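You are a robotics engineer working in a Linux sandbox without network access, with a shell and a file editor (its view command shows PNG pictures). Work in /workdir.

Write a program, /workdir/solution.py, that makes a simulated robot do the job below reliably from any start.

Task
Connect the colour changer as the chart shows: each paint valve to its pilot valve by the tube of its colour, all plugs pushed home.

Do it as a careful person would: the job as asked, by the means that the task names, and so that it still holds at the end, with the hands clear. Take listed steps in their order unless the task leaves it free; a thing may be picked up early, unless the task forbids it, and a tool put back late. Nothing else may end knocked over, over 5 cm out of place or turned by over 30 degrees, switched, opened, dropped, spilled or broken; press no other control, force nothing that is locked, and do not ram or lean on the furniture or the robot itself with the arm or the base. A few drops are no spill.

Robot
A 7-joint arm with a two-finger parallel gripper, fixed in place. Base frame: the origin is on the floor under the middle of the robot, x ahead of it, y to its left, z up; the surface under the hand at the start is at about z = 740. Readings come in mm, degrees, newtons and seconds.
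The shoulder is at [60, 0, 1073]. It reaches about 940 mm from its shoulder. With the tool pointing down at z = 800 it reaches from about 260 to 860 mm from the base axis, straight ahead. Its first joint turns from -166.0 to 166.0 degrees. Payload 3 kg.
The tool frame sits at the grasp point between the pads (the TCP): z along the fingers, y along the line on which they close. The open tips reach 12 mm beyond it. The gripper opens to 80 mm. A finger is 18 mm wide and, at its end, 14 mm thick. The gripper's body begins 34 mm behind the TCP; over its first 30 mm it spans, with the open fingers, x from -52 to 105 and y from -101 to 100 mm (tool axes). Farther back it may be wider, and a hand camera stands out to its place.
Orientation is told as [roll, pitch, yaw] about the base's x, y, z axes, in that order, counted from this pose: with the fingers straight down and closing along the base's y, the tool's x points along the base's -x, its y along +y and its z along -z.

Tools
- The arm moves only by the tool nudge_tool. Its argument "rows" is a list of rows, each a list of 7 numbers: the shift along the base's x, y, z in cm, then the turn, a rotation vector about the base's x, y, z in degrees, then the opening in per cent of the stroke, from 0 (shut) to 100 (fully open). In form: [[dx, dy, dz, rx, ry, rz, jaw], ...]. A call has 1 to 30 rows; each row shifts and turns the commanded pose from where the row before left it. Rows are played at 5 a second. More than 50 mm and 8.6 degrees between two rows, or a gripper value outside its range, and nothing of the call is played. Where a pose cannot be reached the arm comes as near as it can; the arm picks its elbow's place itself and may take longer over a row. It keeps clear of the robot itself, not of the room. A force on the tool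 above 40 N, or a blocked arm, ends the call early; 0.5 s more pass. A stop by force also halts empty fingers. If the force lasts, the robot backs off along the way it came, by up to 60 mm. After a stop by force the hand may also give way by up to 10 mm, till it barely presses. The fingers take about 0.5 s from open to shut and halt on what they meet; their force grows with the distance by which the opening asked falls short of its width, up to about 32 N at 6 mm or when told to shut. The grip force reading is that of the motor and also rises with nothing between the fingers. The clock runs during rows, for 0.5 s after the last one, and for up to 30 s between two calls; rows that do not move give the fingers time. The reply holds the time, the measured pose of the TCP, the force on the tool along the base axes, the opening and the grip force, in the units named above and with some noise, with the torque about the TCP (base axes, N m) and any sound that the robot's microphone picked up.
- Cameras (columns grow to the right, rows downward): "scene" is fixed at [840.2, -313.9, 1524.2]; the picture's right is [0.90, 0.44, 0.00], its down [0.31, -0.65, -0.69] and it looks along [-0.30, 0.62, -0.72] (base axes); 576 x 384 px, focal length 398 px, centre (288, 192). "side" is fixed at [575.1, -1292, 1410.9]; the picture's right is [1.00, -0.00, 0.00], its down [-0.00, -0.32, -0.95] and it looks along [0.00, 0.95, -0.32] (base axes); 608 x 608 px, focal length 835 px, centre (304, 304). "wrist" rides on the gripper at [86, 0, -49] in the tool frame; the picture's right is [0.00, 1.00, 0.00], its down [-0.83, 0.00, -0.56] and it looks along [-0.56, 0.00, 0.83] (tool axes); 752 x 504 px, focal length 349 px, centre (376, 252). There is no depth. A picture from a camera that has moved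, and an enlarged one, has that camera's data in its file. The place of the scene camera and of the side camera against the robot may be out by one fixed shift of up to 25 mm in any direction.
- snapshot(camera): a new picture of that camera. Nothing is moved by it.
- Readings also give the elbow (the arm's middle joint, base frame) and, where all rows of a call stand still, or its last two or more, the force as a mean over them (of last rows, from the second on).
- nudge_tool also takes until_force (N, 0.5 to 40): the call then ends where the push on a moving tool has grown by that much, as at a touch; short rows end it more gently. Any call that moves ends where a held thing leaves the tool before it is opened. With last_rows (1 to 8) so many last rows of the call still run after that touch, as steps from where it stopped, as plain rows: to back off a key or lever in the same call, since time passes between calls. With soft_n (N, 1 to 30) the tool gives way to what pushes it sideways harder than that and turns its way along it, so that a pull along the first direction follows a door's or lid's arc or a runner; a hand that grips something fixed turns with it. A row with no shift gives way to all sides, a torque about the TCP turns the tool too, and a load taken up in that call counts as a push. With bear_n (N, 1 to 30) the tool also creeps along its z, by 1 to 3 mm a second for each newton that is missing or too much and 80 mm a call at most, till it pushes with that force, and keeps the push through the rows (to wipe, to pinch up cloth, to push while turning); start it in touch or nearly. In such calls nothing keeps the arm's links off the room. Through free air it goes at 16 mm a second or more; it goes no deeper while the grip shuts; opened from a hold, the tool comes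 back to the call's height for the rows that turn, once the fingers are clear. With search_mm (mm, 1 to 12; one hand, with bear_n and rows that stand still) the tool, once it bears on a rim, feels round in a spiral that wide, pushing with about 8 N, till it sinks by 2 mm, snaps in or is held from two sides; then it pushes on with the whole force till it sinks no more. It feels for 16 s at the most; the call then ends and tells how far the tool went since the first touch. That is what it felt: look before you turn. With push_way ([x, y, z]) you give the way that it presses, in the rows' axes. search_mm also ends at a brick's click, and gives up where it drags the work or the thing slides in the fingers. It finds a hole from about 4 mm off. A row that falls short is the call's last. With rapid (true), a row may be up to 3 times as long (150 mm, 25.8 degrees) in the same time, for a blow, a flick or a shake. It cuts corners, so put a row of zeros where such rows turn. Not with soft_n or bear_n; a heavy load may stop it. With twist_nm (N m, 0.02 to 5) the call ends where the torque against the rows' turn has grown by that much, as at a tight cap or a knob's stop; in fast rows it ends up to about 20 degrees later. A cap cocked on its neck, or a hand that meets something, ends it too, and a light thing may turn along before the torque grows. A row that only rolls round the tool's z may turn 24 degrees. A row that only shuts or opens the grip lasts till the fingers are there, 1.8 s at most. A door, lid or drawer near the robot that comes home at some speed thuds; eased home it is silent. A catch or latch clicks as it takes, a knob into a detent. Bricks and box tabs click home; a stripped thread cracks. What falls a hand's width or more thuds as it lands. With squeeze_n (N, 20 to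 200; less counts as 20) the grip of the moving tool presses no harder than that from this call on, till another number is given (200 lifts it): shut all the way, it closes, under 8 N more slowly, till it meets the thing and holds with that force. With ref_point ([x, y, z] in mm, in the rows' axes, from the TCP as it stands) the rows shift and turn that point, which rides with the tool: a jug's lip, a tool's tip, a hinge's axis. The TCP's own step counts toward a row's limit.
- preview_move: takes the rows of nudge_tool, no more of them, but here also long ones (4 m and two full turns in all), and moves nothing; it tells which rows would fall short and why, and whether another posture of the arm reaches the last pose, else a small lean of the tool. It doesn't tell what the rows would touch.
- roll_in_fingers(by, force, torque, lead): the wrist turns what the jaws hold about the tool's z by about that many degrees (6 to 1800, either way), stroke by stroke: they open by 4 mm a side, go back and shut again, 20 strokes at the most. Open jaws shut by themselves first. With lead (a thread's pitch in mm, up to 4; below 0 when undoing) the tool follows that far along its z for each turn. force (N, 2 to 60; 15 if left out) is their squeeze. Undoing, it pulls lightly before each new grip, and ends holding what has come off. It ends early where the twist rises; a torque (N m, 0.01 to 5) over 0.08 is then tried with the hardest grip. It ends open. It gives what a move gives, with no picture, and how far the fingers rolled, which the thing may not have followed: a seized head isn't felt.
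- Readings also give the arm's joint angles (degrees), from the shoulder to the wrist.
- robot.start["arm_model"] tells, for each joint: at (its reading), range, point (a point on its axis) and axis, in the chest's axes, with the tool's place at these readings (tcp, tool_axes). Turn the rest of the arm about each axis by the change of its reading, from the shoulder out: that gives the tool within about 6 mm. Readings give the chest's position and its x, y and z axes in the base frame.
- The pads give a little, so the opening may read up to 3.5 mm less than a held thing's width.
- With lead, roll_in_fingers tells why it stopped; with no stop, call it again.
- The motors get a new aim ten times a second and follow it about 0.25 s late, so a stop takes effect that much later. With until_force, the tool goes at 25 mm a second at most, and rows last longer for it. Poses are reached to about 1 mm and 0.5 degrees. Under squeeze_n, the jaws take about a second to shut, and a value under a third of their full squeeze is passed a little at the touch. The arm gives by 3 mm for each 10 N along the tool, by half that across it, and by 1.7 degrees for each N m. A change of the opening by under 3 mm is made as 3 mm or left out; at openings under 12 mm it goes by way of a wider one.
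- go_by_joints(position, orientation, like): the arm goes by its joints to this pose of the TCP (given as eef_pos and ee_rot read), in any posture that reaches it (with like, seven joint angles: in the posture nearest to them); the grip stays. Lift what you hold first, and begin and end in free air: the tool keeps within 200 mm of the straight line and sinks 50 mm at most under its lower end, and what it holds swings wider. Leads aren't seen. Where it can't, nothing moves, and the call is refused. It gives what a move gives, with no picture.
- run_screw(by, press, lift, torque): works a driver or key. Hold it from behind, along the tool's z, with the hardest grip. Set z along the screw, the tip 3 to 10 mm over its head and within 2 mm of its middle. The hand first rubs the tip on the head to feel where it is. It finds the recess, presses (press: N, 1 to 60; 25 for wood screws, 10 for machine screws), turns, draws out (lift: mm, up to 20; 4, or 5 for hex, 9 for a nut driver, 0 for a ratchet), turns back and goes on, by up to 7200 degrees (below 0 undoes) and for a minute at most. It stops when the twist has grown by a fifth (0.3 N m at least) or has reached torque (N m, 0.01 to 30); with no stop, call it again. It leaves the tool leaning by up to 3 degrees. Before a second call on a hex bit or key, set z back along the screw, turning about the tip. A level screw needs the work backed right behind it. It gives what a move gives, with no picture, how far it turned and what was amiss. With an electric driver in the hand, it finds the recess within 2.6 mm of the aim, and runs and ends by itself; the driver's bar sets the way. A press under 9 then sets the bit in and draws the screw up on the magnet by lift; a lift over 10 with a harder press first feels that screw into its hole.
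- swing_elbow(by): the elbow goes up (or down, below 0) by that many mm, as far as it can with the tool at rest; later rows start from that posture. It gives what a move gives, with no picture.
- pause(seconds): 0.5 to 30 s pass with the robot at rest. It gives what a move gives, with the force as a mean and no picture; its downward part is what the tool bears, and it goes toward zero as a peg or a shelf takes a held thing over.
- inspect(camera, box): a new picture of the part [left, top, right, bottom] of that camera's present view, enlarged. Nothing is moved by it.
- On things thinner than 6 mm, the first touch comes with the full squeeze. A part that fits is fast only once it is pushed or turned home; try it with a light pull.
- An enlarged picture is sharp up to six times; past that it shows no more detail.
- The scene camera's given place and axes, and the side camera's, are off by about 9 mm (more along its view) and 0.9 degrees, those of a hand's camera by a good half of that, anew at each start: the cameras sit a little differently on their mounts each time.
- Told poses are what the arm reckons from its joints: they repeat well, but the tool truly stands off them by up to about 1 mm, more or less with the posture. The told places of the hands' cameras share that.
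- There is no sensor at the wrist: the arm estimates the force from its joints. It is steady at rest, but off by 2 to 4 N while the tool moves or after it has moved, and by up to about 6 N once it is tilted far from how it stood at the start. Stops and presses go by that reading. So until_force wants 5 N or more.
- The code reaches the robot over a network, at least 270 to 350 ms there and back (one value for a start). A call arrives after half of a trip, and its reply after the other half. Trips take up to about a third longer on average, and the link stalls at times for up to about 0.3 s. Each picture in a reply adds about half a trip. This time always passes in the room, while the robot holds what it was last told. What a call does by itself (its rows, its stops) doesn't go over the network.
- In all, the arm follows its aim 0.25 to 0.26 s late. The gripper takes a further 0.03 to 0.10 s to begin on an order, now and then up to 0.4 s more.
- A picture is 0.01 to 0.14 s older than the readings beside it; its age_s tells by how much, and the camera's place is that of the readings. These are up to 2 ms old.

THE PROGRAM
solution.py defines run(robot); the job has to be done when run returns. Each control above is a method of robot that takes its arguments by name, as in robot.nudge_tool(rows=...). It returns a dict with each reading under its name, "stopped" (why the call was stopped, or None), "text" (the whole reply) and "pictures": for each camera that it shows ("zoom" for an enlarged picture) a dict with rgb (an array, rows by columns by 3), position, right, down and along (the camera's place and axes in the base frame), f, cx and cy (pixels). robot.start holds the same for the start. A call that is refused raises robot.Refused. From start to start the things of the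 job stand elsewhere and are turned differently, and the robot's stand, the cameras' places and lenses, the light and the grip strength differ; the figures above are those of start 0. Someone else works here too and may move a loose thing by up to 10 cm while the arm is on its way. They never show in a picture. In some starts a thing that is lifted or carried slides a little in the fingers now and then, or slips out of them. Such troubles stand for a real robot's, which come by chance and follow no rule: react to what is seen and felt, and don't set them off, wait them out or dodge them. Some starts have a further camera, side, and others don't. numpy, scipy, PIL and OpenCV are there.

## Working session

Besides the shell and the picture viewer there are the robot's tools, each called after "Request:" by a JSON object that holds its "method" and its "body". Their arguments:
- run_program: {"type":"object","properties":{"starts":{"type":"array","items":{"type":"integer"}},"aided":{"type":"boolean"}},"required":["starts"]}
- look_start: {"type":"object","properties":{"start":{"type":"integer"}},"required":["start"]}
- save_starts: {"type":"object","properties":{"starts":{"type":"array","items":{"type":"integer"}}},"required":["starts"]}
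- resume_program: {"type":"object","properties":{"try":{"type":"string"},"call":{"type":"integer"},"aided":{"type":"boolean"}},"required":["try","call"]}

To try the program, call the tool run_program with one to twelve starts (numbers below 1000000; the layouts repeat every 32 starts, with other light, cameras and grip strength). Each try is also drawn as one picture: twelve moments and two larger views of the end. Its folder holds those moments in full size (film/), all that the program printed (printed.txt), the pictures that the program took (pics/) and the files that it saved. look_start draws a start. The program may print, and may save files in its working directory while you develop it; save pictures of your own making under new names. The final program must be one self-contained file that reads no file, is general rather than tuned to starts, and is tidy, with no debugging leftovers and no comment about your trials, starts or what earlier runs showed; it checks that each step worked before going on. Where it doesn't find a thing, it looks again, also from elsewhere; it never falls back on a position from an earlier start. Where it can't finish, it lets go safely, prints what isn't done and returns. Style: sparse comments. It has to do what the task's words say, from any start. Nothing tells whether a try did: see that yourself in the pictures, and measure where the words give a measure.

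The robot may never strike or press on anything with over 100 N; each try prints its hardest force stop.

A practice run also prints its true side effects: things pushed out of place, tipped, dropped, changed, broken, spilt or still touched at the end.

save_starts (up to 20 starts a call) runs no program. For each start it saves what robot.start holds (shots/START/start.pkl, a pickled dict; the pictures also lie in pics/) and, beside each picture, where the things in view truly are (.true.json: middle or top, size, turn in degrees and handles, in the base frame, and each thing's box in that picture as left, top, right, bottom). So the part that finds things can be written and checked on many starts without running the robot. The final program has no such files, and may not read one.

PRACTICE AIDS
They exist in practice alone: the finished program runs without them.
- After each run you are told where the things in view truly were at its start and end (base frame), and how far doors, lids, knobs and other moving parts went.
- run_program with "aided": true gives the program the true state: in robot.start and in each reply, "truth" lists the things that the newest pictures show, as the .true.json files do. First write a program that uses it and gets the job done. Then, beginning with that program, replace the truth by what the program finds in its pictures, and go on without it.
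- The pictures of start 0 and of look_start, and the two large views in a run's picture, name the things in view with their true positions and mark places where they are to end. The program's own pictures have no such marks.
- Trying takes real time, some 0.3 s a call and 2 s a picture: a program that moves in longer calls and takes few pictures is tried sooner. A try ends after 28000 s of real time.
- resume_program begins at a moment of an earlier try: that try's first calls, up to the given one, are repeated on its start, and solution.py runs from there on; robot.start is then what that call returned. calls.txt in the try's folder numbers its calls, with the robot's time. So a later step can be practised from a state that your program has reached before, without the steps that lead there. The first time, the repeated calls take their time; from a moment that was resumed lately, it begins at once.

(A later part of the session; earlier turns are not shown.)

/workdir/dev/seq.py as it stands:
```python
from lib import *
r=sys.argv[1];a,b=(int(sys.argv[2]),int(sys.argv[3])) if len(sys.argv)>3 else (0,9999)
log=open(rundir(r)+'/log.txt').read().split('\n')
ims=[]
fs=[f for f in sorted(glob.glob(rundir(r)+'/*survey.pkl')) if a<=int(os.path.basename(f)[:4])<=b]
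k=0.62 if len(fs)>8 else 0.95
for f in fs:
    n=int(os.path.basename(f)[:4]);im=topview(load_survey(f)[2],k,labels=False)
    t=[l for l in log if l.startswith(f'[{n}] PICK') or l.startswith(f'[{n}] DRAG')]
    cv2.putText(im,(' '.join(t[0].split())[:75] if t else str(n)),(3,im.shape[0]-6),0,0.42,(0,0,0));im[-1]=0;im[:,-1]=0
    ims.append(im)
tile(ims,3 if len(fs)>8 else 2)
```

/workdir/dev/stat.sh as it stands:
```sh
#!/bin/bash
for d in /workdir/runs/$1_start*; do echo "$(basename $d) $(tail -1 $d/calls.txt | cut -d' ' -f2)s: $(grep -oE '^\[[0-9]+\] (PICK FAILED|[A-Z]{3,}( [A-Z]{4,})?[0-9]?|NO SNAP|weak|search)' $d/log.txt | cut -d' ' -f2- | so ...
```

```bash
cd /workdir && dev/stat.sh 010; ls runs/010_start18 | head -20; grep -vE "hover|down|shut|hole" runs/010_start18/log.txt | cut -c1-190
```

```text
010_start0 3451.7s:  DRAG=38 ENTER FAILED=1 NO SNAP=2 PICK=18 PICK FAILED=3 POP=1 PRESS=6 SURVEY2=2 search=2 weak=1
010_start12 1761.4s:  DRAG=10 ENTER FAILED=3 NO SNAP=1 PICK=19 PICK FAILED=1 PRESS=1 search=3
010_start18 1803.5s:  DRAG=8 ENTER FAILED=3 NO SNAP=1 PICK=19 PRESS=2 search=5
010_start25 1637.1s:  DRAG=7 ENTER FAILED=2 PICK=18 SURVEY2=4 search=2
010_start5 1829.5s:  DRAG=8 ENTER FAILED=1 PICK=18 POP=1 PRESS=11 search=2 weak=1
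010_start6 1708.7s:  DRAG=8 ENTER FAILED=2 PICK=18 PICK FAILED=1 search=2
0037_survey.pkl
0064_survey.pkl
0091_survey.pkl
0128_survey.pkl
0163_survey.pkl
0190_survey.pkl
0226_survey.pkl
0262_survey.pkl
0300_survey.pkl
0337_survey.pkl
0372_survey.pkl
0399_survey.pkl
0426_survey.pkl
0470_survey.pkl
0512_survey.pkl
0554_survey.pkl
0581_survey.pkl
0619_survey.pkl
0664_survey.pkl
0691_survey.pkl
[2] cal 14 [661.3 460.  740.3  45.5] [-0.  -0.1  0.1  0.  -0.1 -0.1] 0.04
[4] cal 10 [661.1 455.5 738.8  44.8] [-0.2 -2.9 -1.1  0.1 -0.6  0.4] 0.1
[6] cal 9 [662.1 453.2 738.8  44.9] [-2.5 -3.4 -1.9  0.1 -0.6  0.3] 0.21
[8] cal 6 [663.6 451.7 739.6  45. ] [-5.3 -3.  -2.3  0.1 -0.5  0.3] 0.37
[10] cal 8 [663.5 451.9 739.8  44.9] [-4.7 -2.9 -2.4  0.1 -0.5  0.3] 0.35
[13] cal 7 [663.8 451.3 740.   44.9] [-5.5 -2.7 -2.7  0.1 -0.5  0.3] 0.34
[15] cal 12 [663.8 451.7 740.4  45. ] [-5.  -2.  -2.6  0.2 -0.5  0.3] 0.42
[21] chart [2 4 1 3 7 5 8 6] [96.8 96.  98.5 95.1 95.  97.3 97.1 96.9] [0.  0.  0.  0.  0.1 0.2 0.  0.4]
[37] survey 16 seated 0 latched 0
[37] plan 15.9 gre218:0.0 blu-17:0.0 gre17:0.0 yel51:0.3 ora85:0.0 red119:0.0 pur-184:0.3 blu-252:0.2 ora184:0.1 pur-51:1.1 bro-119:0.1 whi-85:6.1 bro-218:0.4 whi-286:0.2 yel286:7.3 red252:0
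[37] DRAG white [ -84.7 -222.     6.3  -22.7    0.7] to [-204.7  -42.   -22.7] [ -84.7 -222.    12.7] -22.67 0.0 False cost 2.87 0.0
[44] shifted [-205.   -41.7   35. ] [0.3 0.4 1.4] 11.8
[64] survey 16 seated 0 latched 0
[64] plan 10.1 blu-17:0.0 pur-184:0.3 blu-252:0.2 gre218:0.0 gre17:0.0 yel51:0.3 red119:0.0 ora85:0.0 ora184:0.1 pur-51:1.2 whi-85:0.0 whi-286:0.2 bro-119:0.1 bro-218:0.4 yel286:7.3 red252:0
[64] DRAG yellow [-39.9 210.2   6.2 -11.3  -1.3] to [-218.9  413.6  -16.3] [-138.9  233.6   12.7] -16.31 0.0 True cost 3.79 0.0
[71] shifted [-218.8  413.1   29.6] [0.4 0.1 1.2] 2.7
[91] survey 16 seated 0 latched 0
[91] plan 3.7 blu-17:0.0 pur-184:0.3 blu-252:0.2 pur-51:1.1 gre218:0.0 gre17:0.0 yel51:0.1 ora85:0.0 whi-85:0.0 ora184:0.3 yel286:0.5 whi-286:0.2 bro-119:0.1 bro-218:0.4 red119:0.0 red252:0.
[91] PICK blue [-77.  -21.    6.1  25.7   0.7] to -17.0 [-82.  -23.4  15.7] 25.68 25.0 False cost 0.02 0.02
[101] held [0.1 0.6 0.5 0.4 0.3] 0.71 11.8 [0.4, 0.4, 0.3, 0.4]
[104] entry [6.5 0.3 0. ] -2.9
[105] push [-15.5 -17.2  47.9] [-23.8   4.1   5.3] {'snap'}
[107] pull [-1.6  0.2 -0.2] 9.4 4.38 True {'snap'}
[128] survey 16 seated 1 latched 1
[128] plan 4.2 pur-184:0.0 blu-252:0.3 pur-51:1.2 gre218:0.0 gre17:0.0 ora85:0.7 ora184:0.3 yel51:0.1 yel286:0.5 whi-85:0.0 whi-286:0.1 bro-119:0.1 bro-218:0.4 red119:0.0 red252:0.2
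[128] PICK purple [-138.1 -148.7    6.5  -15.5    1.2] to -184.0 [-143.4 -147.3   15.7] -15.53 25.0 False cost 0.02 0.02
[138] held [ 0.1  0.2  0.7 -0.  -0.1] 0.51 11.8 [-0.7, -0.4, -0.1, 6.0]
[141] entry [ 6.6 -0.  -0.1] -5.8
[142] push [ -16.6 -184.5   48.1] [-26.5   4.6   3.3] {'snap'}
[144] pull [-0.4 -0.2 -0.4] 9.97 1.27 True {'snap'}
[163] survey 16 seated 2 latched 2
[163] plan 8.6 gre218:0.0 gre17:0.0 yel51:0.1 ora85:0.0 ora184:0.3 yel286:0.5 red119:0.0 red252:0.2 blu-252:0.0 pur-51:7.0 whi-85:0.0 whi-286:0.2 bro-119:0.0 bro-218:0.4
[163] DRAG purple [-100.6  -85.1    6.5   39.7    0.9] to [-130.5 -156.    -1.4] [-130.5 -111.    12.7] 40.0 0.0 True cost 3.1 0.1
[170] shifted [-130.4 -155.5   29.1] [0.5 0.1 1.4] 2.9
[190] survey 16 seated 2 latched 2
[190] plan 2.7 gre218:0.0 gre17:0.0 ora85:0.7 ora184:0.3 yel51:0.1 yel286:0.5 red119:0.0 red252:0.2 blu-252:0.0 pur-51:0.0 whi-85:0.0 whi-286:0.2 bro-119:0.1 bro-218:0.4
[190] PICK green [-82.5  93.1   6.5  31.5  -0. ] to 218.0 [-87.2  90.2  15.7] 31.52 25.0 False cost 0.02 0.02
[200] held [0.1 0.6 1.  0.6 0. ] 0.67 11.8 [0.1, 0.0, 0.1, 0.1]
[204] entry [ 6.8 -0.  -0.4] -6.08
[205] push [-16.4 217.7  47.3] [ 3.9 -1.3  2.2] {'snap'}
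[207] pull [-2.   0.3 -0.4] 9.33 7.35 False {'snap'}
[226] survey 16 seated 3 latched 3
[226] plan 2.1 gre17:0.1 yel51:0.1 ora85:0.0 ora184:0.3 yel286:0.5 red119:0.0 red252:0.2 blu-252:0.0 pur-51:0.0 whi-85:0.0 whi-286:0.2 bro-119:0.1 bro-218:0.4
[226] PICK green [-56.3  57.4   6.5 -38.   -0.5] to 17.0 [-60.9  60.5  15.7] -28.04 25.0 False cost 0.12 0.12
[236] held [ 0.1  0.3 -0.4  0.6  0.8] 0.42 11.8 [0.8, 0.8, -0.8, 0.8]
[240] entry [ 5.4 -0.1  0.1] -9.97
[241] push [-17.2  16.8  48.6] [-29.3   2.1   4.8] {'snap'}
[243] pull [-0.6  0.2 -0.7] 8.91 -0.14 True {'snap'}
[262] survey 16 seated 4 latched 4
[262] plan 1.9 yel51:0.1 ora85:0.0 ora184:0.3 yel286:0.5 red119:0.0 red252:0.2 blu-252:0.0 pur-51:0.0 whi-85:0.0 whi-286:0.2 bro-119:0.1 bro-218:0.4
[262] PICK yellow [-160.1  254.3    7.   -41.8   -0.9] to 51.0 [-164.2  258.    15.7] -41.82 25.0 False cost 0.08 0.08
[274] held [ 0.   0.9  0.5  0.5 -2. ] 0.49 11.8 [-1.4, -1.4, -2.0, -1.4]
[278] entry [ 6.3  0.8 -0.2] -7.21
[279] push [-16.1  50.9  48.4] [-25.2   0.6   5.4] {'snap'}
[281] pull [-1.3  0.  -0.3] 10.47 6.22 False {'snap'}
[300] survey 16 seated 5 latched 5
[300] plan 2.3 red119:0.0 ora85:0.0 red252:0.2 ora184:0.1 yel286:1.1 blu-252:0.0 pur-51:0.0 whi-85:0.0 whi-286:0.2 bro-119:0.1 bro-218:0.4
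[300] PICK red [-73.3 373.5   6.1  -9.2   1.7] to 119.0 [-78.7 374.4  15.7] -9.16 25.0 False cost 0.04 0.04
[310] held [ 0.1  0.5  0.4  0.2 -0.9] 0.58 11.5 [-0.8, -0.9, -0.9, -0.8]
[313] entry [ 6.1  0.1 -0.2] -5.23
[314] push [-17.2 119.   48.3] [-27.9  -0.2   5.1] {'snap'}
[316] pull [-1.4  0.1 -0.7] 9.55 1.13 True {'snap'}
[337] survey 16 seated 6 latched 6
[337] plan 4.2 ora85:2.1 red252:0.3 ora184:0.1 yel286:0.8 blu-252:0.0 pur-51:0.0 whi-85:0.0 whi-286:0.2 bro-119:0.1 bro-218:0.4
[337] PICK orange [-23.6 282.1   6.8  34.3  -1.2] to 85.0 [-28.4 280.   15.7] 4.29 25.0 False cost 2.14 2.14
[347] held [0.  0.3 1.1 0.4 0.7] 0.58 11.8 [0.7, 0.7, 0.7, 0.7]
[350] entry [7.1 0.2 0.1] -2.76
[351] push [-16.   84.7  47.7] [-26.1   0.8   6.4] {'snap'}
[353] pull [-0.2 -0.1 -0.3] 10.04 -2.83 True {'snap'}
[372] survey 16 seated 7 latched 7
[372] plan 8.8 ora184:0.8 red252:0.4 blu-252:0.0 pur-51:0.0 whi-85:0.0 whi-286:0.2 bro-119:0.1 bro-218:0.4 yel286:7.1
[372] DRAG yellow [-127.8  245.2    7.4   78.    -1.6] to [-263.5  185.2  -68. ] [-143.5  185.2   14.8] -68.0 0.0 True cost 4.46 1.15
[379] shifted [-263.3  184.7   39. ] [ 1.  -1.   0.7] 2.7
[399] survey 16 seated 7 latched 7
[399] plan 9.6 ora184:0.9 red252:1.3 blu-252:0.0 pur-51:0.0 whi-85:0.0 whi-286:0.2 bro-119:0.1 bro-218:0.4 yel286:7.0
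[399] DRAG yellow [-259.2  241.     8.2  132.    -7.7] to [-219.2  241.  -100. ] [-259.2  241.    14.2] -47.97 0.0 False cost 2.3 0.04
[406] shifted [-219.2  241.4   30.1] [0.1 0.6 0.2] 11.8
[426] survey 16 seated 7 latched 7
[426] plan 4.7 ora184:0.9 red252:1.2 yel286:1.8 blu-252:0.0 pur-51:0.0 whi-85:0.0 whi-286:0.2 bro-119:0.1 bro-218:0.4
[426] PICK orange [-53.2 301.9   7.   52.8  -2. ] to 184.0 [-57.1 298.4  15.7] 22.85 25.0 False cost 0.93 0.93
[436] held [ 0.1  1.1 -0.7 -1.3  3.7] 0.41 11.5 [3.4, 3.7, -15.8, 8.1]
[440] entry [2.5 0.1 0.9] -3.32
[443] held [ 0.1  0.4  0.8  1.2 -1.3] 0.36 11.5 [-1.2, -1.3, -4.1, 11.8]
[447] entry [2.4 0.4 0. ] -1.7
[448] search [3.8 0.1 0.3] -7.99
[449] ENTER FAILED 11.3 None
[470] survey 16 seated 7 latched 7
[470] plan 6.3 ora184:2.3 red252:1.3 yel286:2.0 blu-252:0.0 pur-51:0.0 whi-85:0.0 whi-286:0.2 bro-119:0.1 bro-218:0.4
[470] PICK orange [-46.  302.8   6.5  50.1  -1.7] to 184.0 [-50.2 299.8  15.7] 10.09 25.0 False cost 2.3 2.3
[480] held [ 0.  -0.1  0.2  2.3 -0.3] 0.37 11.5 [-0.3, 1.3, -4.2, 7.6]
[483] entry [ 1.6  0.4 -0.1] -1.06
[486] held [ 0.  -0.4  0.4  1.6 -0.6] 0.35 11.5 [-0.6, -0.5, -4.6, 4.8]
[489] entry [ 1.6  0.1 -0.1] -0.07
[490] search [ 3.3 -1.1  0.7] -7.92
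[491] ENTER FAILED 11.5 None
[512] survey 16 seated 7 latched 7
[512] plan 6.9 ora184:2.6 red252:1.3 yel286:2.2 blu-252:0.0 pur-51:0.0 whi-85:0.0 whi-286:0.2 bro-119:0.1 bro-218:0.4
[512] PICK orange [-41.6 298.1   6.6  46.9  -2.2] to 184.0 [-45.9 295.   15.7] 16.88 25.0 False cost 2.64 2.64
[522] held [ 0.   1.2 -0.7 -1.3  3.2] 0.38 11.5 [3.2, 3.0, -15.4, 9.7]
[525] entry [ 2.1 -0.3  0.8] -1.06
[528] held [ 0.  -0.3  1.   1.5 -0.8] 0.31 11.5 [4.5, -0.8, -3.9, 9.5]
[531] entry [1.6 0.2 0.2] -0.57
[532] search [ 3.5  0.1 -0.8] -9.4
[533] ENTER FAILED 11.5 None
[554] survey 16 seated 7 latched 7
[554] plan 10.7 red252:1.3 yel286:1.9 blu-252:0.0 pur-51:0.0 whi-85:0.0 whi-286:0.2 bro-119:0.1 bro-218:0.4 ora184:7.0
[554] DRAG orange [-36.8 301.1   6.7  47.   -0.6] to [-110.9  309.1   26. ] [-70.9 264.1  12.7] 26.0 0.0 True cost 3.19 0.2
[561] shifted [-110.7  309.1   30.2] [-0.6 -0.3  1. ] 2.7
[581] survey 16 seated 7 latched 7
[581] plan 4.4 red252:1.3 yel286:1.8 ora184:0.6 blu-252:0.0 pur-51:0.0 whi-85:0.0 whi-286:0.2 bro-119:0.1 bro-218:0.4
[581] PICK red [-216.9  294.     6.3   97.6    0.1] to 252.0 [-216.8  288.6   15.7] 77.63 25.0 False cost 1.28 1.28
[591] held [ 0.1  0.5 -0.   0.8  1.6] 0.47 11.8 [1.2, 1.2, 1.6, 1.2]
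[595] entry [5.  0.2 0.5] -9.41
[596] push [-16.2 251.7  47.8] [-29.1  -0.7   5.4] {'snap'}
[598] pull [-0.4  0.1 -0.8] 8.84 0.21 True {'snap'}
[619] survey 16 seated 8 latched 8
[619] plan 5.0 yel286:3.3 ora184:1.0 blu-252:0.0 pur-51:0.0 whi-85:0.0 whi-286:0.2 bro-119:0.1 bro-218:0.4
[619] PICK yellow [-159.9  269.4    9.2   81.2  -14.4] to 286.0 [-161.1  264.1   19.3] 71.17 25.0 False cost 3.29 3.29
[629] held [ 0.   0.7  0.5  2.  -5. ] 0.62 11.5 [-5.0, -4.5, -11.6, -0.7]
[633] entry [ 0.8  0.1 -0.3] -1.77
[636] held [-0.   0.6  0.5  1.8 -4.7] 0.64 11.5 [-2.8, -4.7, -4.8, -2.5]
[639] entry [1.4 0.8 0.7] -1.34
[640] search [6.6 1.3 1.8] 0.42
[641] push [-17.6 286.1  49.4] [ 6.4  0.7 -4.7] {'snap'}
[643] pull [-4.  -0.1 -1.1] 6.01 9.62 False {'snap'}
[664] survey 16 seated 9 latched 9
[664] plan 7.7 blu-252:0.0 pur-51:0.0 whi-85:0.0 whi-286:0.2 bro-119:0.1 bro-218:0.4 ora184:7.2
[664] DRAG orange [-73.9 308.1   6.1  69.5  -0.4] to [ -73.9  353.1 -100. ] [-73.9 308.1  12.7] -70.52 0.0 False cost 3.17 0.96
[671] shifted [-74.  353.5  61.5] [-0.2  0.4  0. ] 11.8
[691] survey 16 seated 9 latched 9
[691] plan 7.5 blu-252:0.0 pur-51:0.0 whi-85:0.0 whi-286:0.2 bro-119:0.1 bro-218:0.4 ora184:7.0
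[691] DRAG orange [-71.4 350.9   6.9  85.1  -2.7] to [-111.4  350.9   85.1] [-71.4 350.9  12.9] 85.11 0.0 False cost 2.52 0.36
[698] shifted [-110.7  351.8   30.6] [ 0.7 -0.4  1. ] 11.8
[718] survey 16 seated 9 latched 9
[718] plan 2.0 ora184:1.2 blu-252:0.0 pur-51:0.0 whi-85:0.0 whi-286:0.2 bro-119:0.1 bro-218:0.4
[718] PICK orange [-105.   343.6    6.6   96.6    0.5] to 184.0 [-105.1  338.2   15.7] 76.57 25.0 False cost 1.23 1.23
[728] held [-0.1  0.7  0.1  0.1  1.6] 0.64 11.8 [1.5, 1.2, 0.7, 1.6]
[732] entry [6.5 0.5 0. ] -3.75
[733] push [-13.6 183.7  48. ] [-21.8  -1.9   4. ] {'snap'}
[735] pull [-1.6 -0.2  0.3] 8.7 1.63 True {'snap'}
[756] survey 16 seated 10 latched 10
[756] plan 0.7 blu-252:0.0 pur-51:0.0 whi-85:0.0 whi-286:0.2 bro-119:0.1 bro-218:0.4
[756] PICK blue [-43.7 -68.2   6.3  -4.    0.3] to -252.0 [-49.2 -67.8  15.7] -4.02 25.0 False cost 0.0 0.0
[766] held [0.1 0.7 0.2 0.1 0.3] 0.68 11.8 [0.3, 0.3, 0.1, 0.3]
[769] entry [7.3 0.5 0.2] -5.09
[770] push [ -16.6 -252.6   49. ] [-28.3   7.3   6.5] {'snap'}
[772] pull [-0.4  0.  -0.4] 7.21 -0.5 True {'snap'}
[791] survey 16 seated 11 latched 11
[791] plan 0.8 pur-51:0.0 whi-85:0.0 whi-286:0.3 bro-119:0.1 bro-218:0.4
[791] PICK purple [ -68.  -126.3    6.6   18.6    0.8] to -51.0 [ -73.2 -128.1   15.7] 18.63 25.0 False cost 0.01 0.01
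[801] held [0.1 0.7 0.6 0.2 0.7] 0.49 11.5 [-0.2, -0.2, -0.2, 0.7]
[805] entry [5.9 0.1 0.3] -5.94
[806] push [-17.3 -51.4  48. ] [-29.1   2.9   6.6] {'snap'}
[808] pull [-1.3  0.2 -0.9] 7.92 3.75 False {'snap'}
[827] survey 16 seated 12 latched 12
[827] plan 0.8 whi-85:0.0 whi-286:0.3 bro-119:0.1 bro-218:0.4
[827] PICK white [-199.2  -45.2    6.6   17.6    0.5] to -85.0 [-204.4  -46.9   15.7] 17.62 25.0 False cost 0.01 0.01
[837] held [ 0.1  0.7  0.2 -0.4  0.3] 0.62 11.8 [-0.3, 0.3, -0.6, 6.3]
[840] entry [ 6.7  0.3 -0.1] -6.58
[841] push [-16.3 -85.3  48.2] [-27.3   2.2   5. ] {'snap'}
[843] pull [-0.3 -0.1 -0.6] 8.63 -1.2 True {'snap'}
[864] survey 16 seated 13 latched 13
[864] plan 1.0 whi-286:0.5 bro-119:0.1 bro-218:0.4
[864] PICK white [-168.8 -208.9    6.3  -74.     0. ] to -286.0 [-170.6 -203.7   15.7] -64.03 25.0 False cost 0.51 0.51
[874] held [0.1 0.2 0.7 0.8 0.1] 0.64 11.8 [0.1, 0.1, -12.1, 0.5]
[878] entry [ 6.8 -0.2  0.1] -4.6
[879] push [ -16.9 -286.6   48.8] [-1.2  0.8  2.7] {'snap'}
[881] pull [-1.5  0.1 -0.1] 8.84 0.28 True {'snap'}
[900] survey 16 seated 14 latched 14
[900] plan 0.5 bro-119:0.1 bro-218:0.4
[900] PICK brown [-179.6 -301.5    6.6  -14.2    2.1] to -119.0 [-184.9 -300.2   15.7] -14.25 25.0 False cost 0.05 0.05
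[910] held [ 0.   0.6  0.6  0.5 -0.1] 0.41 11.8 [-0.2, -0.2, -0.1, -0.2]
[913] entry [7.4 0.3 0. ] -4.24
[914] push [ -15.5 -119.3   48.3] [-24.5   5.7   5. ] {'snap'}
[916] pull [-0.4 -0.1  0.2] 8.27 0.64 True {'snap'}
[935] survey 16 seated 15 latched 15
[935] plan 1.3 bro-218:1.3
[935] PICK brown [-186.4 -336.9    7.   -89.5   -5.1] to -218.0 [-187.1 -331.6   15.7] -69.45 25.0 False cost 1.28 1.28
[945] held [-0.   0.7 -5.4  0.8 11.1] 0.2 11.8 [-3.1, 22.1, -22.2, 11.1]
[948] entry [-2.7 -0.5 -0.3] 0.21
[951] held [ 0.   0.3  0.8  0.4 14.9] 0.18 11.5 [-4.0, 14.9, -42.4, 21.0]
[954] entry [-2.5 -0.3 -0.7] -0.07
[955] search [ 4.3 -0.4 -4.2] -0.92
[956] push [ -24.7 -218.7   45.3] [-2.9  1.5  1.9] set()
[957] push [ -23.3 -218.6   45. ] [-0.2  0.2  0.3] set()
[959] pull [-3.9 -0.2 -0.4] -0.35 1.27 False set()
[960] NO SNAP
[979] survey 16 seated 16 latched 15
[979] PRESS brown [ -16.4 -217.7   39.    -0.3    2.9]
[984] push [ -22.3 -218.3   47.6] [0.2 0.1 0.5] set()
[985] push [ -22.1 -218.1   47.5] [ 0.1 -0.4 -0.4] set()
[987] pull [-2.5 -0.2 -0.2] 4.95 0.85 False set()
[1006] survey 16 seated 16 latched 15
[1006] PRESS brown [ -16.8 -217.    39.3   -1.     2.8]
[1011] push [ -22.4 -218.2   47.7] [-1.6  0.2  1.7] set()
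[1012] push [ -16.5 -218.3   48. ] [-0.6 -1.1 -0.2] {'snap'}
[1014] pull [-0.6 -0.1  0. ] 11.1 3.4 True {'snap'}
[1033] survey 16 seated 16 latched 16
```

```bash
cd /workdir && awk '$1>=637 && $1<=646' runs/010_start18/trace.txt | cut -c1-420; echo; awk '$1>=203 && $1<=210' runs/010_start18/trace.txt | cut -c1-420; echo; awk '$1>=437 && $1<=450' runs/010_start18/trace.txt | cut -c1-420;  echo; awk '$1>=953 && $1<=960' runs/010_start18/trace.txt | cut -c1-420
```

```text
637 1151.8 [-41.1 284.8  50. ] [ -0.2 -25.4   0.1] F [ 0.7  0.6 -0.3] w 11.5 [ 82.  52. -22.  98.  34.  10.  -6.] ['stops so far: 2, the hardest at 40 N']
638 1153.3 [-35.5 284.5  50.3] [ -0.2 -25.4   0.1] F [ 0.2 -0.5  0.1] w 11.5 [ 82.  52. -22.  97.  34.  11.  -5.] ['stops so far: 2, the hardest at 40 N']
639 1155.5 [-28.8 285.3  51.1] [ -0.2 -25.4   0.1] F [-1.1  1.3  1.2] w 11.5 [ 82.  53. -22.  96.  33.  12.  -5.] ['stops so far: 2, the hardest at 40 N', "stopped in row 7: the force on the tool changed by as much as was asked; the commanded pose now lies on the row's line, as far along as the tool got"]
640 1159.1 [-23.6 285.9  52.2] [ -0.2 -25.   -0.2] F [0.6 1.6 0.1] w 11.5 [ 82.  54. -23.  94.  32.  14.  -4.] ['the tool went since the first touch: [3.4, 4.0, 0.6]', 'stops so far: 2, the hardest at 40 N', 'stopped in row 1: it sank and bears again, or is held from two sides; the commanded pose is now the measured one']
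641 1161.3 [-17.6 286.1  49.4] [ -0.3 -24.4  -0.2] F [ 6.4  0.7 -4.7] w 11.8 [ 81.  55. -23.  92.  32.  15.  -3.] ['heard: snap', 'stops so far: 2, the hardest at 40 N', "stopped in row 7: the force on the tool changed by as much as was asked; the commanded pose now lies on the row's line, as far along as the tool got"]
642 1162.4 [-17.8 285.8  50.2] [ -0.5 -24.7   0. ] F [  9.6   1.1 -10.1] w 11.8 [ 82.  55. -23.  92.  32.  15.  -3.] ['stops so far: 2, the hardest at 40 N']
643 1163.9 [-22.  285.8  51.1] [ -0.5 -24.7  -0.1] F [ 6.   1.3 -7.1] w 11.8 [ 82.  54. -23.  94.  32.  14.  -3.] ['stops so far: 2, the hardest at 40 N']
644 1165.0 [-22.5 285.8  51.4] [ -0.5 -24.2   0. ] F [-6.8  1.  -5.2] w 11.8 [ 82.  54. -23.  93.  32.  15.  -3.] ['stops so far: 2, the hardest at 40 N']
645 1167.0 [-22.5 285.8  51.3] [ -0.5 -24.2   0. ] F [-0.4  0.8 -0.7] w 19.7 [ 82.  54. -23.  93.  32.  15.  -3.] ['stops so far: 2, the hardest at 40 N']
646 1168.6 [-49.1 285.7 108.6] [ -0.2 -24.8  -0.2] F [0.3 0.4 0.4] w 19.7 [ 86.  44. -26. 103.  30.  15.  -2.] ['stops so far: 2, the hardest at 40 N']

203 374.0 [-36.2 217.3  48.2] [  0. -25.   0.] F [1.  0.  0.3] w 11.8 [ 71.  49. -16. 101.  31.   8. -11.] ['stops so far: 1, the hardest at 40 N']
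204 376.6 [-23.8 217.2  47.5] [  0.  -24.9   0. ] F [-5.1  0.7  2.4] w 11.8 [ 71.  51. -16.  98.  30.  10. -10.] ['stops so far: 1, the hardest at 40 N']
205 378.6 [-16.4 217.7  47.3] [  0.2 -24.9  -0.1] F [ 3.9 -1.3  2.2] w 11.8 [ 71.  52. -16.  96.  30.  11. -10.] ['heard: snap', 'stops so far: 2, the hardest at 40 N', 'stopped in row 6: the force on the tool passed its limit at 40 N (the readings are from after the stop); the commanded pose is now the measured one']
206 379.7 [-16.4 217.7  47.3] [  0.2 -24.9   0. ] F [7.4 0.  0.7] w 11.8 [ 71.  52. -16.  96.  30.  11. -10.] ['stops so far: 2, the hardest at 40 N']
207 381.2 [-19.  217.5  47.1] [  0.3 -24.9  -0.1] F [ 9.3 -0.3  0.5] w 11.8 [ 71.  51. -16.  97.  30.  10. -10.] ['stops so far: 2, the hardest at 40 N']
208 382.3 [-18.9 217.6  47.3] [  0.3 -24.6   0. ] F [-5.3 -0.5  4.1] w 11.8 [ 71.  51. -16.  96.  30.  11. -10.] ['stops so far: 2, the hardest at 40 N']
209 384.3 [-18.9 217.6  47.3] [  0.3 -24.6   0. ] F [ 1. -1.  1.] w 18.9 [ 71.  51. -16.  96.  30.  11. -10.] ['stops so far: 2, the hardest at 40 N']
210 386.1 [-44.8 217.2 101.4] [  0.3 -24.6   0. ] F [ 0.4 -0.7  0. ] w 18.9 [ 74.  41. -19. 106.  28.  12.  -9.] ['stops so far: 2, the hardest at 40 N']

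437 774.7 [-39.4 183.9  48.2] [ -0.4 -24.9   0.4] F [-0.1  0.5 -0.8] w 11.5 [ 59.  46.  -7. 105.   8.   5.   2.] ['stops so far: 2, the hardest at 40 N']
438 776.2 [-35.6 184.1  47.1] [ -0.4 -24.7   0.4] F [-2.1  0.8 -0.5] w 11.5 [ 59.  47.  -7. 104.   7.   6.   2.] ['stops so far: 2, the hardest at 40 N']
439 777.6 [-33.8 183.   49.2] [ -0.4 -24.9   0.4] F [ 0.6 -0.3  0. ] w 11.5 [ 58.  47.  -7. 103.   7.   6.   2.] ['stops so far: 2, the hardest at 40 N']
440 780.1 [-27.5 183.6  48.8] [ -0.4 -24.7   0.4] F [-2.8 -0.8  1.4] w 11.5 [ 58.  48.  -7. 102.   7.   7.   2.] ['stops so far: 2, the hardest at 40 N', "stopped in row 7: the force on the tool changed by as much as was asked; the commanded pose now lies on the row's line, as far along as the tool got"]
441 781.7 [-41.3 183.6  46.6] [ -0.1 -25.    0.2] F [1.6 0.1 0. ] w 11.5 [ 58.  46.  -6. 105.   8.   4.   2.] ['stops so far: 2, the hardest at 40 N']
442 783.2 [-43.3 184.6  35.9] [  0.5 -25.2  -0.5] F [ 0.6  0.5 -0.8] w 11.5 [ 58.  48.  -6. 105.   8.   3.   3.] ['stops so far: 2, the hardest at 40 N']
444 785.9 [-40.  183.3  48.3] [  0.4 -25.2  -0.5] F [ 0.8 -0.4  0.2] w 11.5 [ 58.  46.  -6. 105.   8.   4.   3.] ['stops so far: 2, the hardest at 40 N']
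445 787.4 [-35.6 183.8  48.2] [  0.4 -25.2  -0.5] F [1.3 0.4 0.4] w 11.5 [ 58.  47.  -6. 104.   8.   5.   3.] ['stops so far: 2, the hardest at 40 N']
446 788.8 [-34.5 183.4  49.2] [  0.4 -25.2  -0.5] F [1.5 0.1 0.7] w 11.5 [ 58.  47.  -6. 104.   8.   5.   3.] ['stops so far: 2, the hardest at 40 N']
447 791.2 [-27.7 183.8  48.8] [  0.4 -25.1  -0.5] F [-0.2  0.6 -1.1] w 11.5 [ 58.  48.  -6. 102.   8.   6.   3.] ['stops so far: 2, the hardest at 40 N', "stopped in row 7: the force on the tool changed by as much as was asked; the commanded pose now lies on the row's line, as far along as the tool got"]
448 808.6 [-26.2 183.5  49.1] [  1.4 -25.   -0.7] F [-6.5 -1.  -0.2] w 11.3 [ 56.  48.  -4. 101.   7.   6.   2.] ['the tool went since the first touch: [1.3, 0.9, 0.6]', 'stops so far: 2, the hardest at 40 N']
449 810.3 [-39.6 182.7  49.7] [  1.4 -25.3  -0.8] F [ 1.4 -1.3  0. ] w 11.3 [ 56.  46.  -4. 105.   7.   4.   2.] ['stops so far: 2, the hardest at 40 N']
450 813.6 [-54.4 298.3  36.8] [  0.1 -25.2  22.5] F [ 0.1 -0.4 -0.7] w 11.3 [ 55.  48.   6. 102.  -0.   4. -10.] ['stops so far: 2, the hardest at 40 N']

953 1676.2 [ -34.8 -218.    49.2] [ -0.2 -24.8   0.1] F [ 0.1 -0.2  0.1] w 11.5 [ -5.  62.  30.  82. -29.  22. -14.] ['stops so far: 2, the hardest at 40 N']
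954 1677.9 [ -32.8 -218.1   49. ] [ -0.2 -24.7   0.2] F [0.  0.  0.3] w 11.5 [ -5.  62.  30.  81. -29.  22. -14.] ['stops so far: 2, the hardest at 40 N', "stopped in row 4: the force on the tool changed by as much as was asked; the commanded pose now lies on the row's line, as far along as the tool got"]
955 1684.7 [ -26.  -218.2   45.5] [ -0.7 -24.2   0.1] F [-0.8 -0.6  0.3] w 11.8 [ -3.  63.  29.  78. -29.  23. -14.] ['the tool went since the first touch: [5.0, 5.0, -3.6]', 'stops so far: 2, the hardest at 40 N', 'stopped in row 1: it sank and bears again, or is held from two sides; the commanded pose is now the measured one']
956 1686.6 [ -24.7 -218.7   45.3] [ -0.6 -23.8   0.3] F [-2.9  1.5  1.9] w 11.8 [ -3.  64.  29.  78. -28.  24. -14.] ['stops so far: 2, the hardest at 40 N', "stopped in row 6: the force on the tool changed by as much as was asked; the commanded pose now lies on the row's line, as far along as the tool got"]
957 1688.7 [ -23.3 -218.6   45. ] [ -0.7 -23.6   0.4] F [-0.2  0.2  0.3] w 11.8 [ -2.  64.  29.  77. -28.  25. -15.] ['stops so far: 2, the hardest at 40 N', "stopped in row 6: the force on the tool changed by as much as was asked; the commanded pose now lies on the row's line, as far along as the tool got"]
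958 1689.8 [ -23.4 -218.5   44.8] [ -0.4 -24.    0.3] F [ 1.3  0.  -1.1] w 11.8 [ -3.  64.  29.  77. -28.  24. -15.] ['stops so far: 2, the hardest at 40 N']
959 1691.2 [ -27.7 -218.4   45.1] [ -0.4 -24.1   0.2] F [-0.4 -0.9 -1.4] w 11.8 [ -3.  63.  29.  79. -28.  24. -15.] ['stops so far: 2, the hardest at 40 N']
960 1692.3 [ -24.5 -218.3   45. ] [ -0.3 -24.    0.3] F [-4.7 -0.  -1.4] w 11.8 [ -3.  64.  29.  78. -28.  24. -15.] ['stops so far: 2, the hardest at 40 N']
```

```bash
cd /workdir && ls runs/010_start0 | grep -v survey; grep -E "DRAG|PICK|FAILED|POP|PRESS|NO SNAP|survey|weak" runs/010_start0/log.txt | sed -E 's/ +/ /g' | cut -c1-135 | awk '/survey/{printf "%s/%s ", $3,$5; next}{print}'
```

```text
calls.txt
film
film.png
log.txt
pics
printed.txt
solution.py
trace.txt
16/0 [37] PICK orange [-57.6 274.3 5.8 25.9 -0.8] to 85.0 [-62.6 271.9 15.7] 25.87 25.0 False cost 0.02 0.02
16/1 [74] PICK purple [ -39.1 -128.5 6.2 -1. 0.1] to -184.0 [ -44.6 -128.4 15.7] -0.99 25.0 False cost 0.0 0.0
16/2 [110] PICK yellow [-73.9 220.4 5.8 11.4 0.5] to 286.0 [-79.3 219.3 15.7] 11.43 25.0 False cost 0.0 0.0
16/3 [145] PICK green [-96.5 62.5 5.8 -51.6 0.1] to 218.0 [-98.4 64.8 15.7] -51.59 25.0 False cost 2.0 2.0
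16/4 [182] DRAG orange [-23. 332.6 5.5 61.1 -1.4] to [-154.4 302. 26. ] [-74.4 257. 13.1] 26.0 0.0 True cost 3.6 0.31
16/4 [209] DRAG yellow [-24. 233.5 6.4 -21.2 -1.7] to [-243.7 249.7 -7. ] [-83.7 249.7 16.1] -7.0 0.0 True cost 3.63 0.16
15/4 [258] DRAG yellow [-206.9 277.2 9.8 43.2 -17.5] to [-164.7 288.8 37. ] [-244.7 243.8 31. ] 36.99 0.0 True cost 3.15 0.03
16/4 [285] DRAG yellow [-123.1 298.2 14.1 42.3 -29. ] to [-145.8 367.1 46.8] [-145.8 277.1 54.4] 46.83 0.0 True cost 3.26 0.15
16/4 [312] DRAG orange [-190.4 324.1 6.2 174.3 -0.3] to [-202.3 92.1 48.5] [-122.3 272.1 39.3] 48.49 0.0 True cost 3.94 0.07
16/4 [339] DRAG green [-101.8 82.8 5.6 -49.1 -0.1] to [-218.5 87. -60.1] [-138.5 132. 17.2] -60.11 0.0 True cost 3.43 0.23
16/4 [366] DRAG orange [-215.3 239.6 10.2 113. -19.1] to [-175.3 284.6 -100. ] [-215.3 239.6 16.2] -67.04 0.0 False cost 2.53 0.25
16/4 [393] DRAG yellow [-145.5 246.5 11.1 -35.4 -16.4] to [-145.5 291.5 -35.4] [-145.5 246.5 17.1] -35.41 0.0 False cost 2.37 0.19
16/4 [420] DRAG yellow [-135.5 267.7 5.7 -27.7 0.5] to [-188.3 372.1 38.3] [-188.3 282.1 43.2] 38.27 0.0 True cost 3.28 0.08
16/4 [447] DRAG green [-185.8 124.1 7.8 -82.8 -9.6] to [-185.8 34.1 100. ] [-185.8 124.1 13.8] 57.19 0.0 False cost 4.26 1.86
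16/4 [474] DRAG green [-184.2 40. 9. -82.7 -17.8] to [-184.2 40. 20. ] [-184.2 40. 15. ] -62.73 0.0 False cost 2.63 0.3
16/4 [501] DRAG yellow [-141.5 267.8 9.2 1.2 -17. ] to [-180. 353.2 -27.7] [-180. 263.2 28.9] 49.22 0.0 True cost 3.45 0.22
16/4 [528] DRAG red [-212.4 342. 6. 24.6 1.1] to [-170.3 323.9 -1. ] [-250.3 323.9 12.7] 25.56 0.0 True cost 3.46 0.01
16/4 [555] PICK red [-178.2 412.3 5.7 50.5 0.1] to 252.0 [-181.7 408.1 15.7] 50.5 25.0 False cost 0.16 0.16
16/5 [594] DRAG yellow [-91.4 299.5 5.7 35.1 -0.4] to [-195.2 300.8 57.1] [-155.2 255.8 46.5] 57.06 0.0 True cost 3.41 0.25
12/5 [641] DRAG orange [-88.4 308.1 10.4 72.5 -17.5] to [ -88.4 398.1 -100. ] [-88.4 308.1 16.4] -67.45 0.0 False cost 3.31 0.93
16/5 [668] DRAG yellow [-67.8 99. 13.8 -46.1 -28. ] to [-141.4 78.8 -22.9] [-101.4 123.8 52.2] -22.91 0.0 True cost 2.99 0.0
16/5 [695] DRAG yellow [-72.2 193.4 13.1 83. -19.3] to [-246.2 187.9 -10. ] [-86.2 142.9 34.3] 30.99 0.0 True cost 3.89 0.37
16/5 [722] DRAG yellow [-230. 167.6 13.6 -143. -32.2] to [-242.7 101.4 100. ] [-202.7 191.4 47.4] 57.58 0.0 True cost 3.25 0.08
16/5 [749] DRAG yellow [-226.1 90.3 10.3 -69.4 -18.9] to [-226.1 90.3 0. ] [-226.1 90.3 16.3] -69.37 0.0 False cost 2.44 0.16
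16/5 [776] DRAG red [-31.6 269.8 7.8 -4.6 -9.3] to [-205. 361.3 -9.6] [-165. 271.3 69.7] -9.55 0.0 True cost 3.75 0.19
16/5 [803] PICK yellow [-185.4 96.7 9.4 -23.9 -16.4] to 51.0 [-190.3 98.9 19.6] -23.88 25.0 False cost 3.31 3.31
[824] ENTER FAILED 11.8 None
16/5 [847] DRAG red [-80.2 252.2 7.2 -37.3 -7. ] to [-107.7 387.6 -32.3] [-147.7 297.6 17.2] -32.33 0.0 True cost 3.87 0.56
[874] weak seated red 252.0 0.0
16/4 [874] DRAG yellow [-157.6 106.6 9.1 -12.9 -16. ] to [-232.6 114.2 -16.7] [-192.6 114.2 34.4] -16.74 0.0 True cost 2.96 0.05
[884] POP
16/4 [901] PRESS orange [-12.7 85.5 39. -0.6 0.5]
[912] PRESS yellow [-12.7 286.5 38.6 0.6 0.5]
[923] PRESS green [-13.6 218.4 39.3 -0.3 1.9]
[934] PRESS purple [ -12.9 -184.2 38.9 0.5 1.1]
16/4 [961] DRAG yellow [-102. 351.6 16.9 63.5 -33.7] to [-116.9 370.3 48.9] [-116.9 325.3 50.7] 48.93 0.0 True cost 2.97 0.04
16/4 [988] DRAG red [-70.3 241.8 10.5 -54.9 -20.4] to [-217.4 399.6 -72.4] [-137.4 444.6 12.7] -72.41 0.0 True cost 4.17 0.3
[995] PICK FAILED
16/4 [1012] DRAG yellow [-106.2 362.5 12.6 66.6 -27.7] to [-212.7 368.5 49.2] [-132.7 323.5 55.3] 49.17 0.0 True cost 3.24 0.04
16/4 [1039] DRAG yellow [-168.6 400.3 9.6 68.8 -19. ] to [-187.4 410.1 47. ] [-187.4 365.1 29.6] 47.0 0.0 True cost 2.97 0.04
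16/4 [1066] DRAG red [-82.8 258.5 9.7 -51.7 -18.5] to [-264. 373.7 -61.7] [-144. 463.7 15.5] -61.67 25.0 True cost 5.94 1.84
[1069] PICK FAILED
16/4 [1086] DRAG red [-82.8 258.5 9.4 -51.9 -18. ] to [-201.5 76.8 0. ] [-81.5 256.8 15.5] -51.94 25.0 False cost 3.95 1.06
16/4 [1115] PICK blue [-47. -30.2 6. -1.7 0.2] to -252.0 [-52.5 -30.1 15.7] -1.73 25.0 False cost 0.0 0.0
16/5 [1151] PICK yellow [-178.5 320.2 6.2 62.1 -0.8] to 51.0 [-181.4 315.5 15.7] 52.09 25.0 False cost 0.45 0.45
16/6 [1188] PICK red [-152. 54.3 5.9 -60.4 0.4] to 252.0 [-154.7 59.1 15.7] -60.44 25.0 False cost 0.45 0.45
16/7 [1224] DRAG orange [-147.4 301.1 8. 138.5 11. ] to [-147.4 346.1 -100. ] [-147.4 301.1 14. ] -41.51 0.0 False cost 2.32 0.02
16/7 [1251] PICK green [-246.3 129.7 7.5 -91.5 11. ] to 17.0 [-246.8 135. 15.7] -71.52 25.0 False cost 2.53 2.53
[1278] NO SNAP
16/8 [1299] PRESS green [-16.3 17.5 38.1 -0.9 4.3]
16/8 [1326] DRAG orange [-169.9 238.3 5.9 167.5 -0.1] to [-209.9 193.3 -100. ] [-169.9 238.3 12.7] -12.54 0.0 False cost 2.42 0.0
16/8 [1353] DRAG orange [-215.9 172.2 6.1 163.3 0.1] to [-215.9 127.2 -100. ] [-215.9 172.2 12.7] -16.67 0.0 False cost 2.38 0.0
16/8 [1380] DRAG red [-192.8 153.4 6.3 150.8 -2. ] to [-238.7 255.4 57.3] [-118.7 120.4 89. ] 57.33 25.0 True cost 4.6 0.71
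[1388] PICK FAILED
16/8 [1404] DRAG red [-194.3 153.9 6.2 149.8 -1.2] to [-154.3 243.9 -100. ] [-194.3 153.9 12.7] -50.15 0.0 False cost 2.87 0.42
16/8 [1431] DRAG orange [-194.1 118.4 6.3 169.8 -0.6] to [-232.1 163.1 -100. ] [-192.1 118.1 15.5] -10.15 25.0 False cost 2.96 0.53
16/8 [1460] DRAG orange [-236.8 163.4 6.2 137.6 -0.2] to [-236.8 163.4 -100. ] [-236.8 163.4 12.7] -42.43 0.0 False cost 2.47 0.02
16/8 [1487] PICK red [-140.5 238.8 7.2 85.8 -8.5] to 119.0 [-140.7 235.8 15.7] 85.79 25.0 False cost 2.94 2.94
16/9 [1525] DRAG orange [-157.6 90.8 6. -166.7 -0.4] to [-197.6 90.8 100. ] [-157.6 90.8 12.7] 13.35 0.0 False cost 2.38 0.0
16/9 [1552] DRAG orange [-153.1 104.1 6.7 -92.7 -2.4] to [-153.1 59.1 100. ] [-153.1 104.1 12.7] 67.31 0.0 False cost 2.56 0.34
16/9 [1579] PICK orange [-149.2 76. 6.7 -98. -4.9] to 184.0 [-149.2 81.4 15.7] -77.99 25.0 False cost 1.59 1.59
16/10 [1616] PICK blue [-76. -34.2 5.5 48. 0.1] to -17.0 [-80. -38. 15.7] 37.98 25.0 False cost 0.15 0.15
[1634] NO SNAP
16/11 [1652] PRESS blue [-16.2 -16.8 38.4 -0.1 3.4]
16/11 [1678] PICK purple [-36.5 -81.2 5.7 25. 0.4] to -51.0 [-41.6 -83.2 15.7] 15.0 25.0 False cost 0.1 0.1
16/12 [1713] PICK brown [ -59.6 -282.3 6. -30.7 -1.9] to -119.0 [ -64.3 -279.5 15.7] -30.73 25.0 False cost 0.58 0.58
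16/13 [1749] PICK brown [ -84.2 -324.2 5.8 -40.6 -1.9] to -218.0 [ -88.3 -320.6 15.7] -40.58 25.0 False cost 0.11 0.11
16/14 [1784] DRAG white [-153.4 -184.7 6.2 12.8 0.1] to [-204.4 -14.6 7.8] [-204.4 -194.6 12.7] 7.78 0.0 True cost 3.55 0.08
16/14 [1811] PICK white [-152.4 -17.2 6.4 1.1 -0.8] to -85.0 [-157.9 -17.3 15.7] 1.08 25.0 False cost 0.01 0.01
16/15 [1849] PICK white [-190.4 -241.7 6.2 -81.9 0. ] to -286.0 [-191.8 -236.5 15.7] -61.94 25.0 False cost 0.75 0.75
16/16 
```

```bash
cd /workdir/dev && python3 seq.py 010_start0 100 420
```

```text
(no output)
```

View /workdir/pics/a.png

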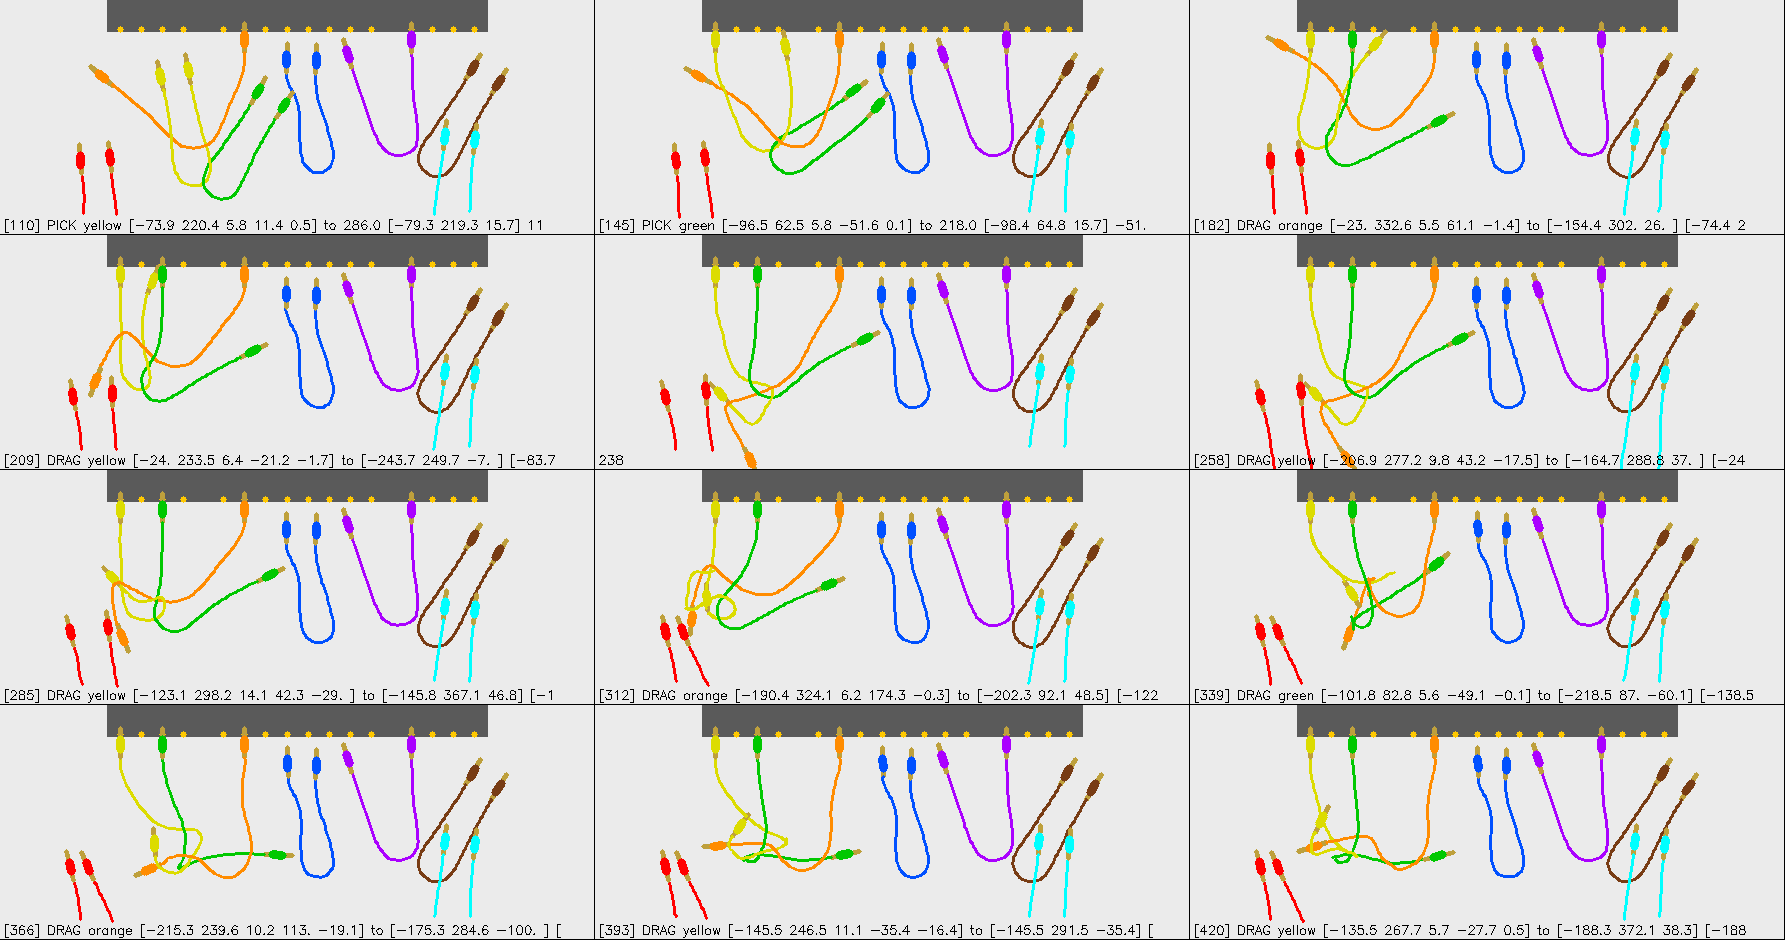

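View /workdir/runs/010_start0/film.png

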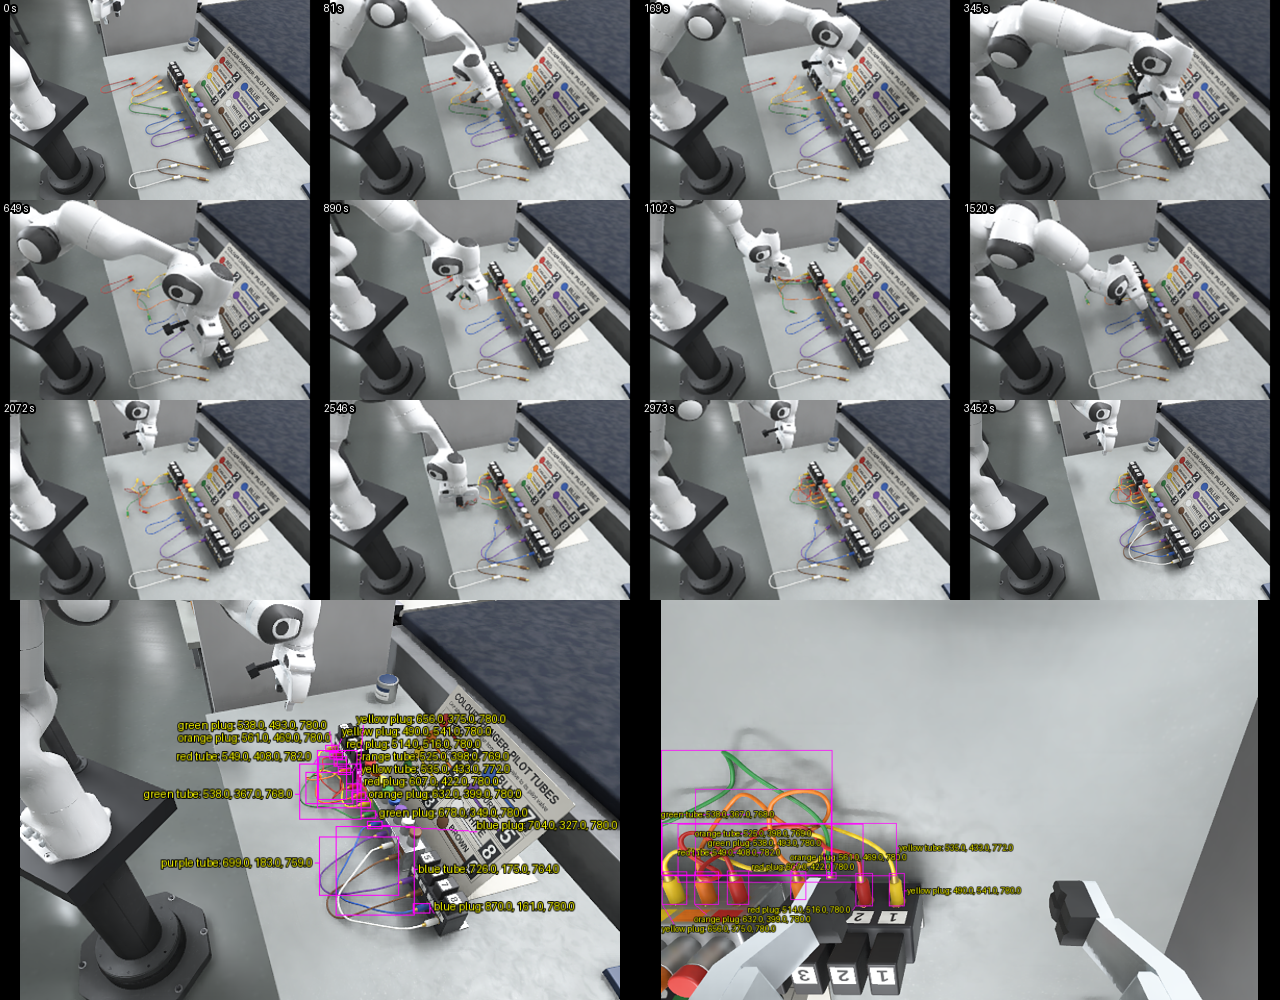

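```bash
cd /workdir/dev && sed -i 's/^k=0.62 if len(fs)>8 else 0.95/k=0.46 if len(fs)>12 else 0.62 if len(fs)>8 else 0.95/; s/^tile(ims,3 if len(fs)>8 else 2)/tile(ims,4 if len(fs)>12 else 3 if len(fs)>8 else 2)/' seq.py && python3 seq.py 010_start12 && cp ../pics/a.png ../pics/b.png && python3 seq.py 010_start5
```

```text
(no output)
```

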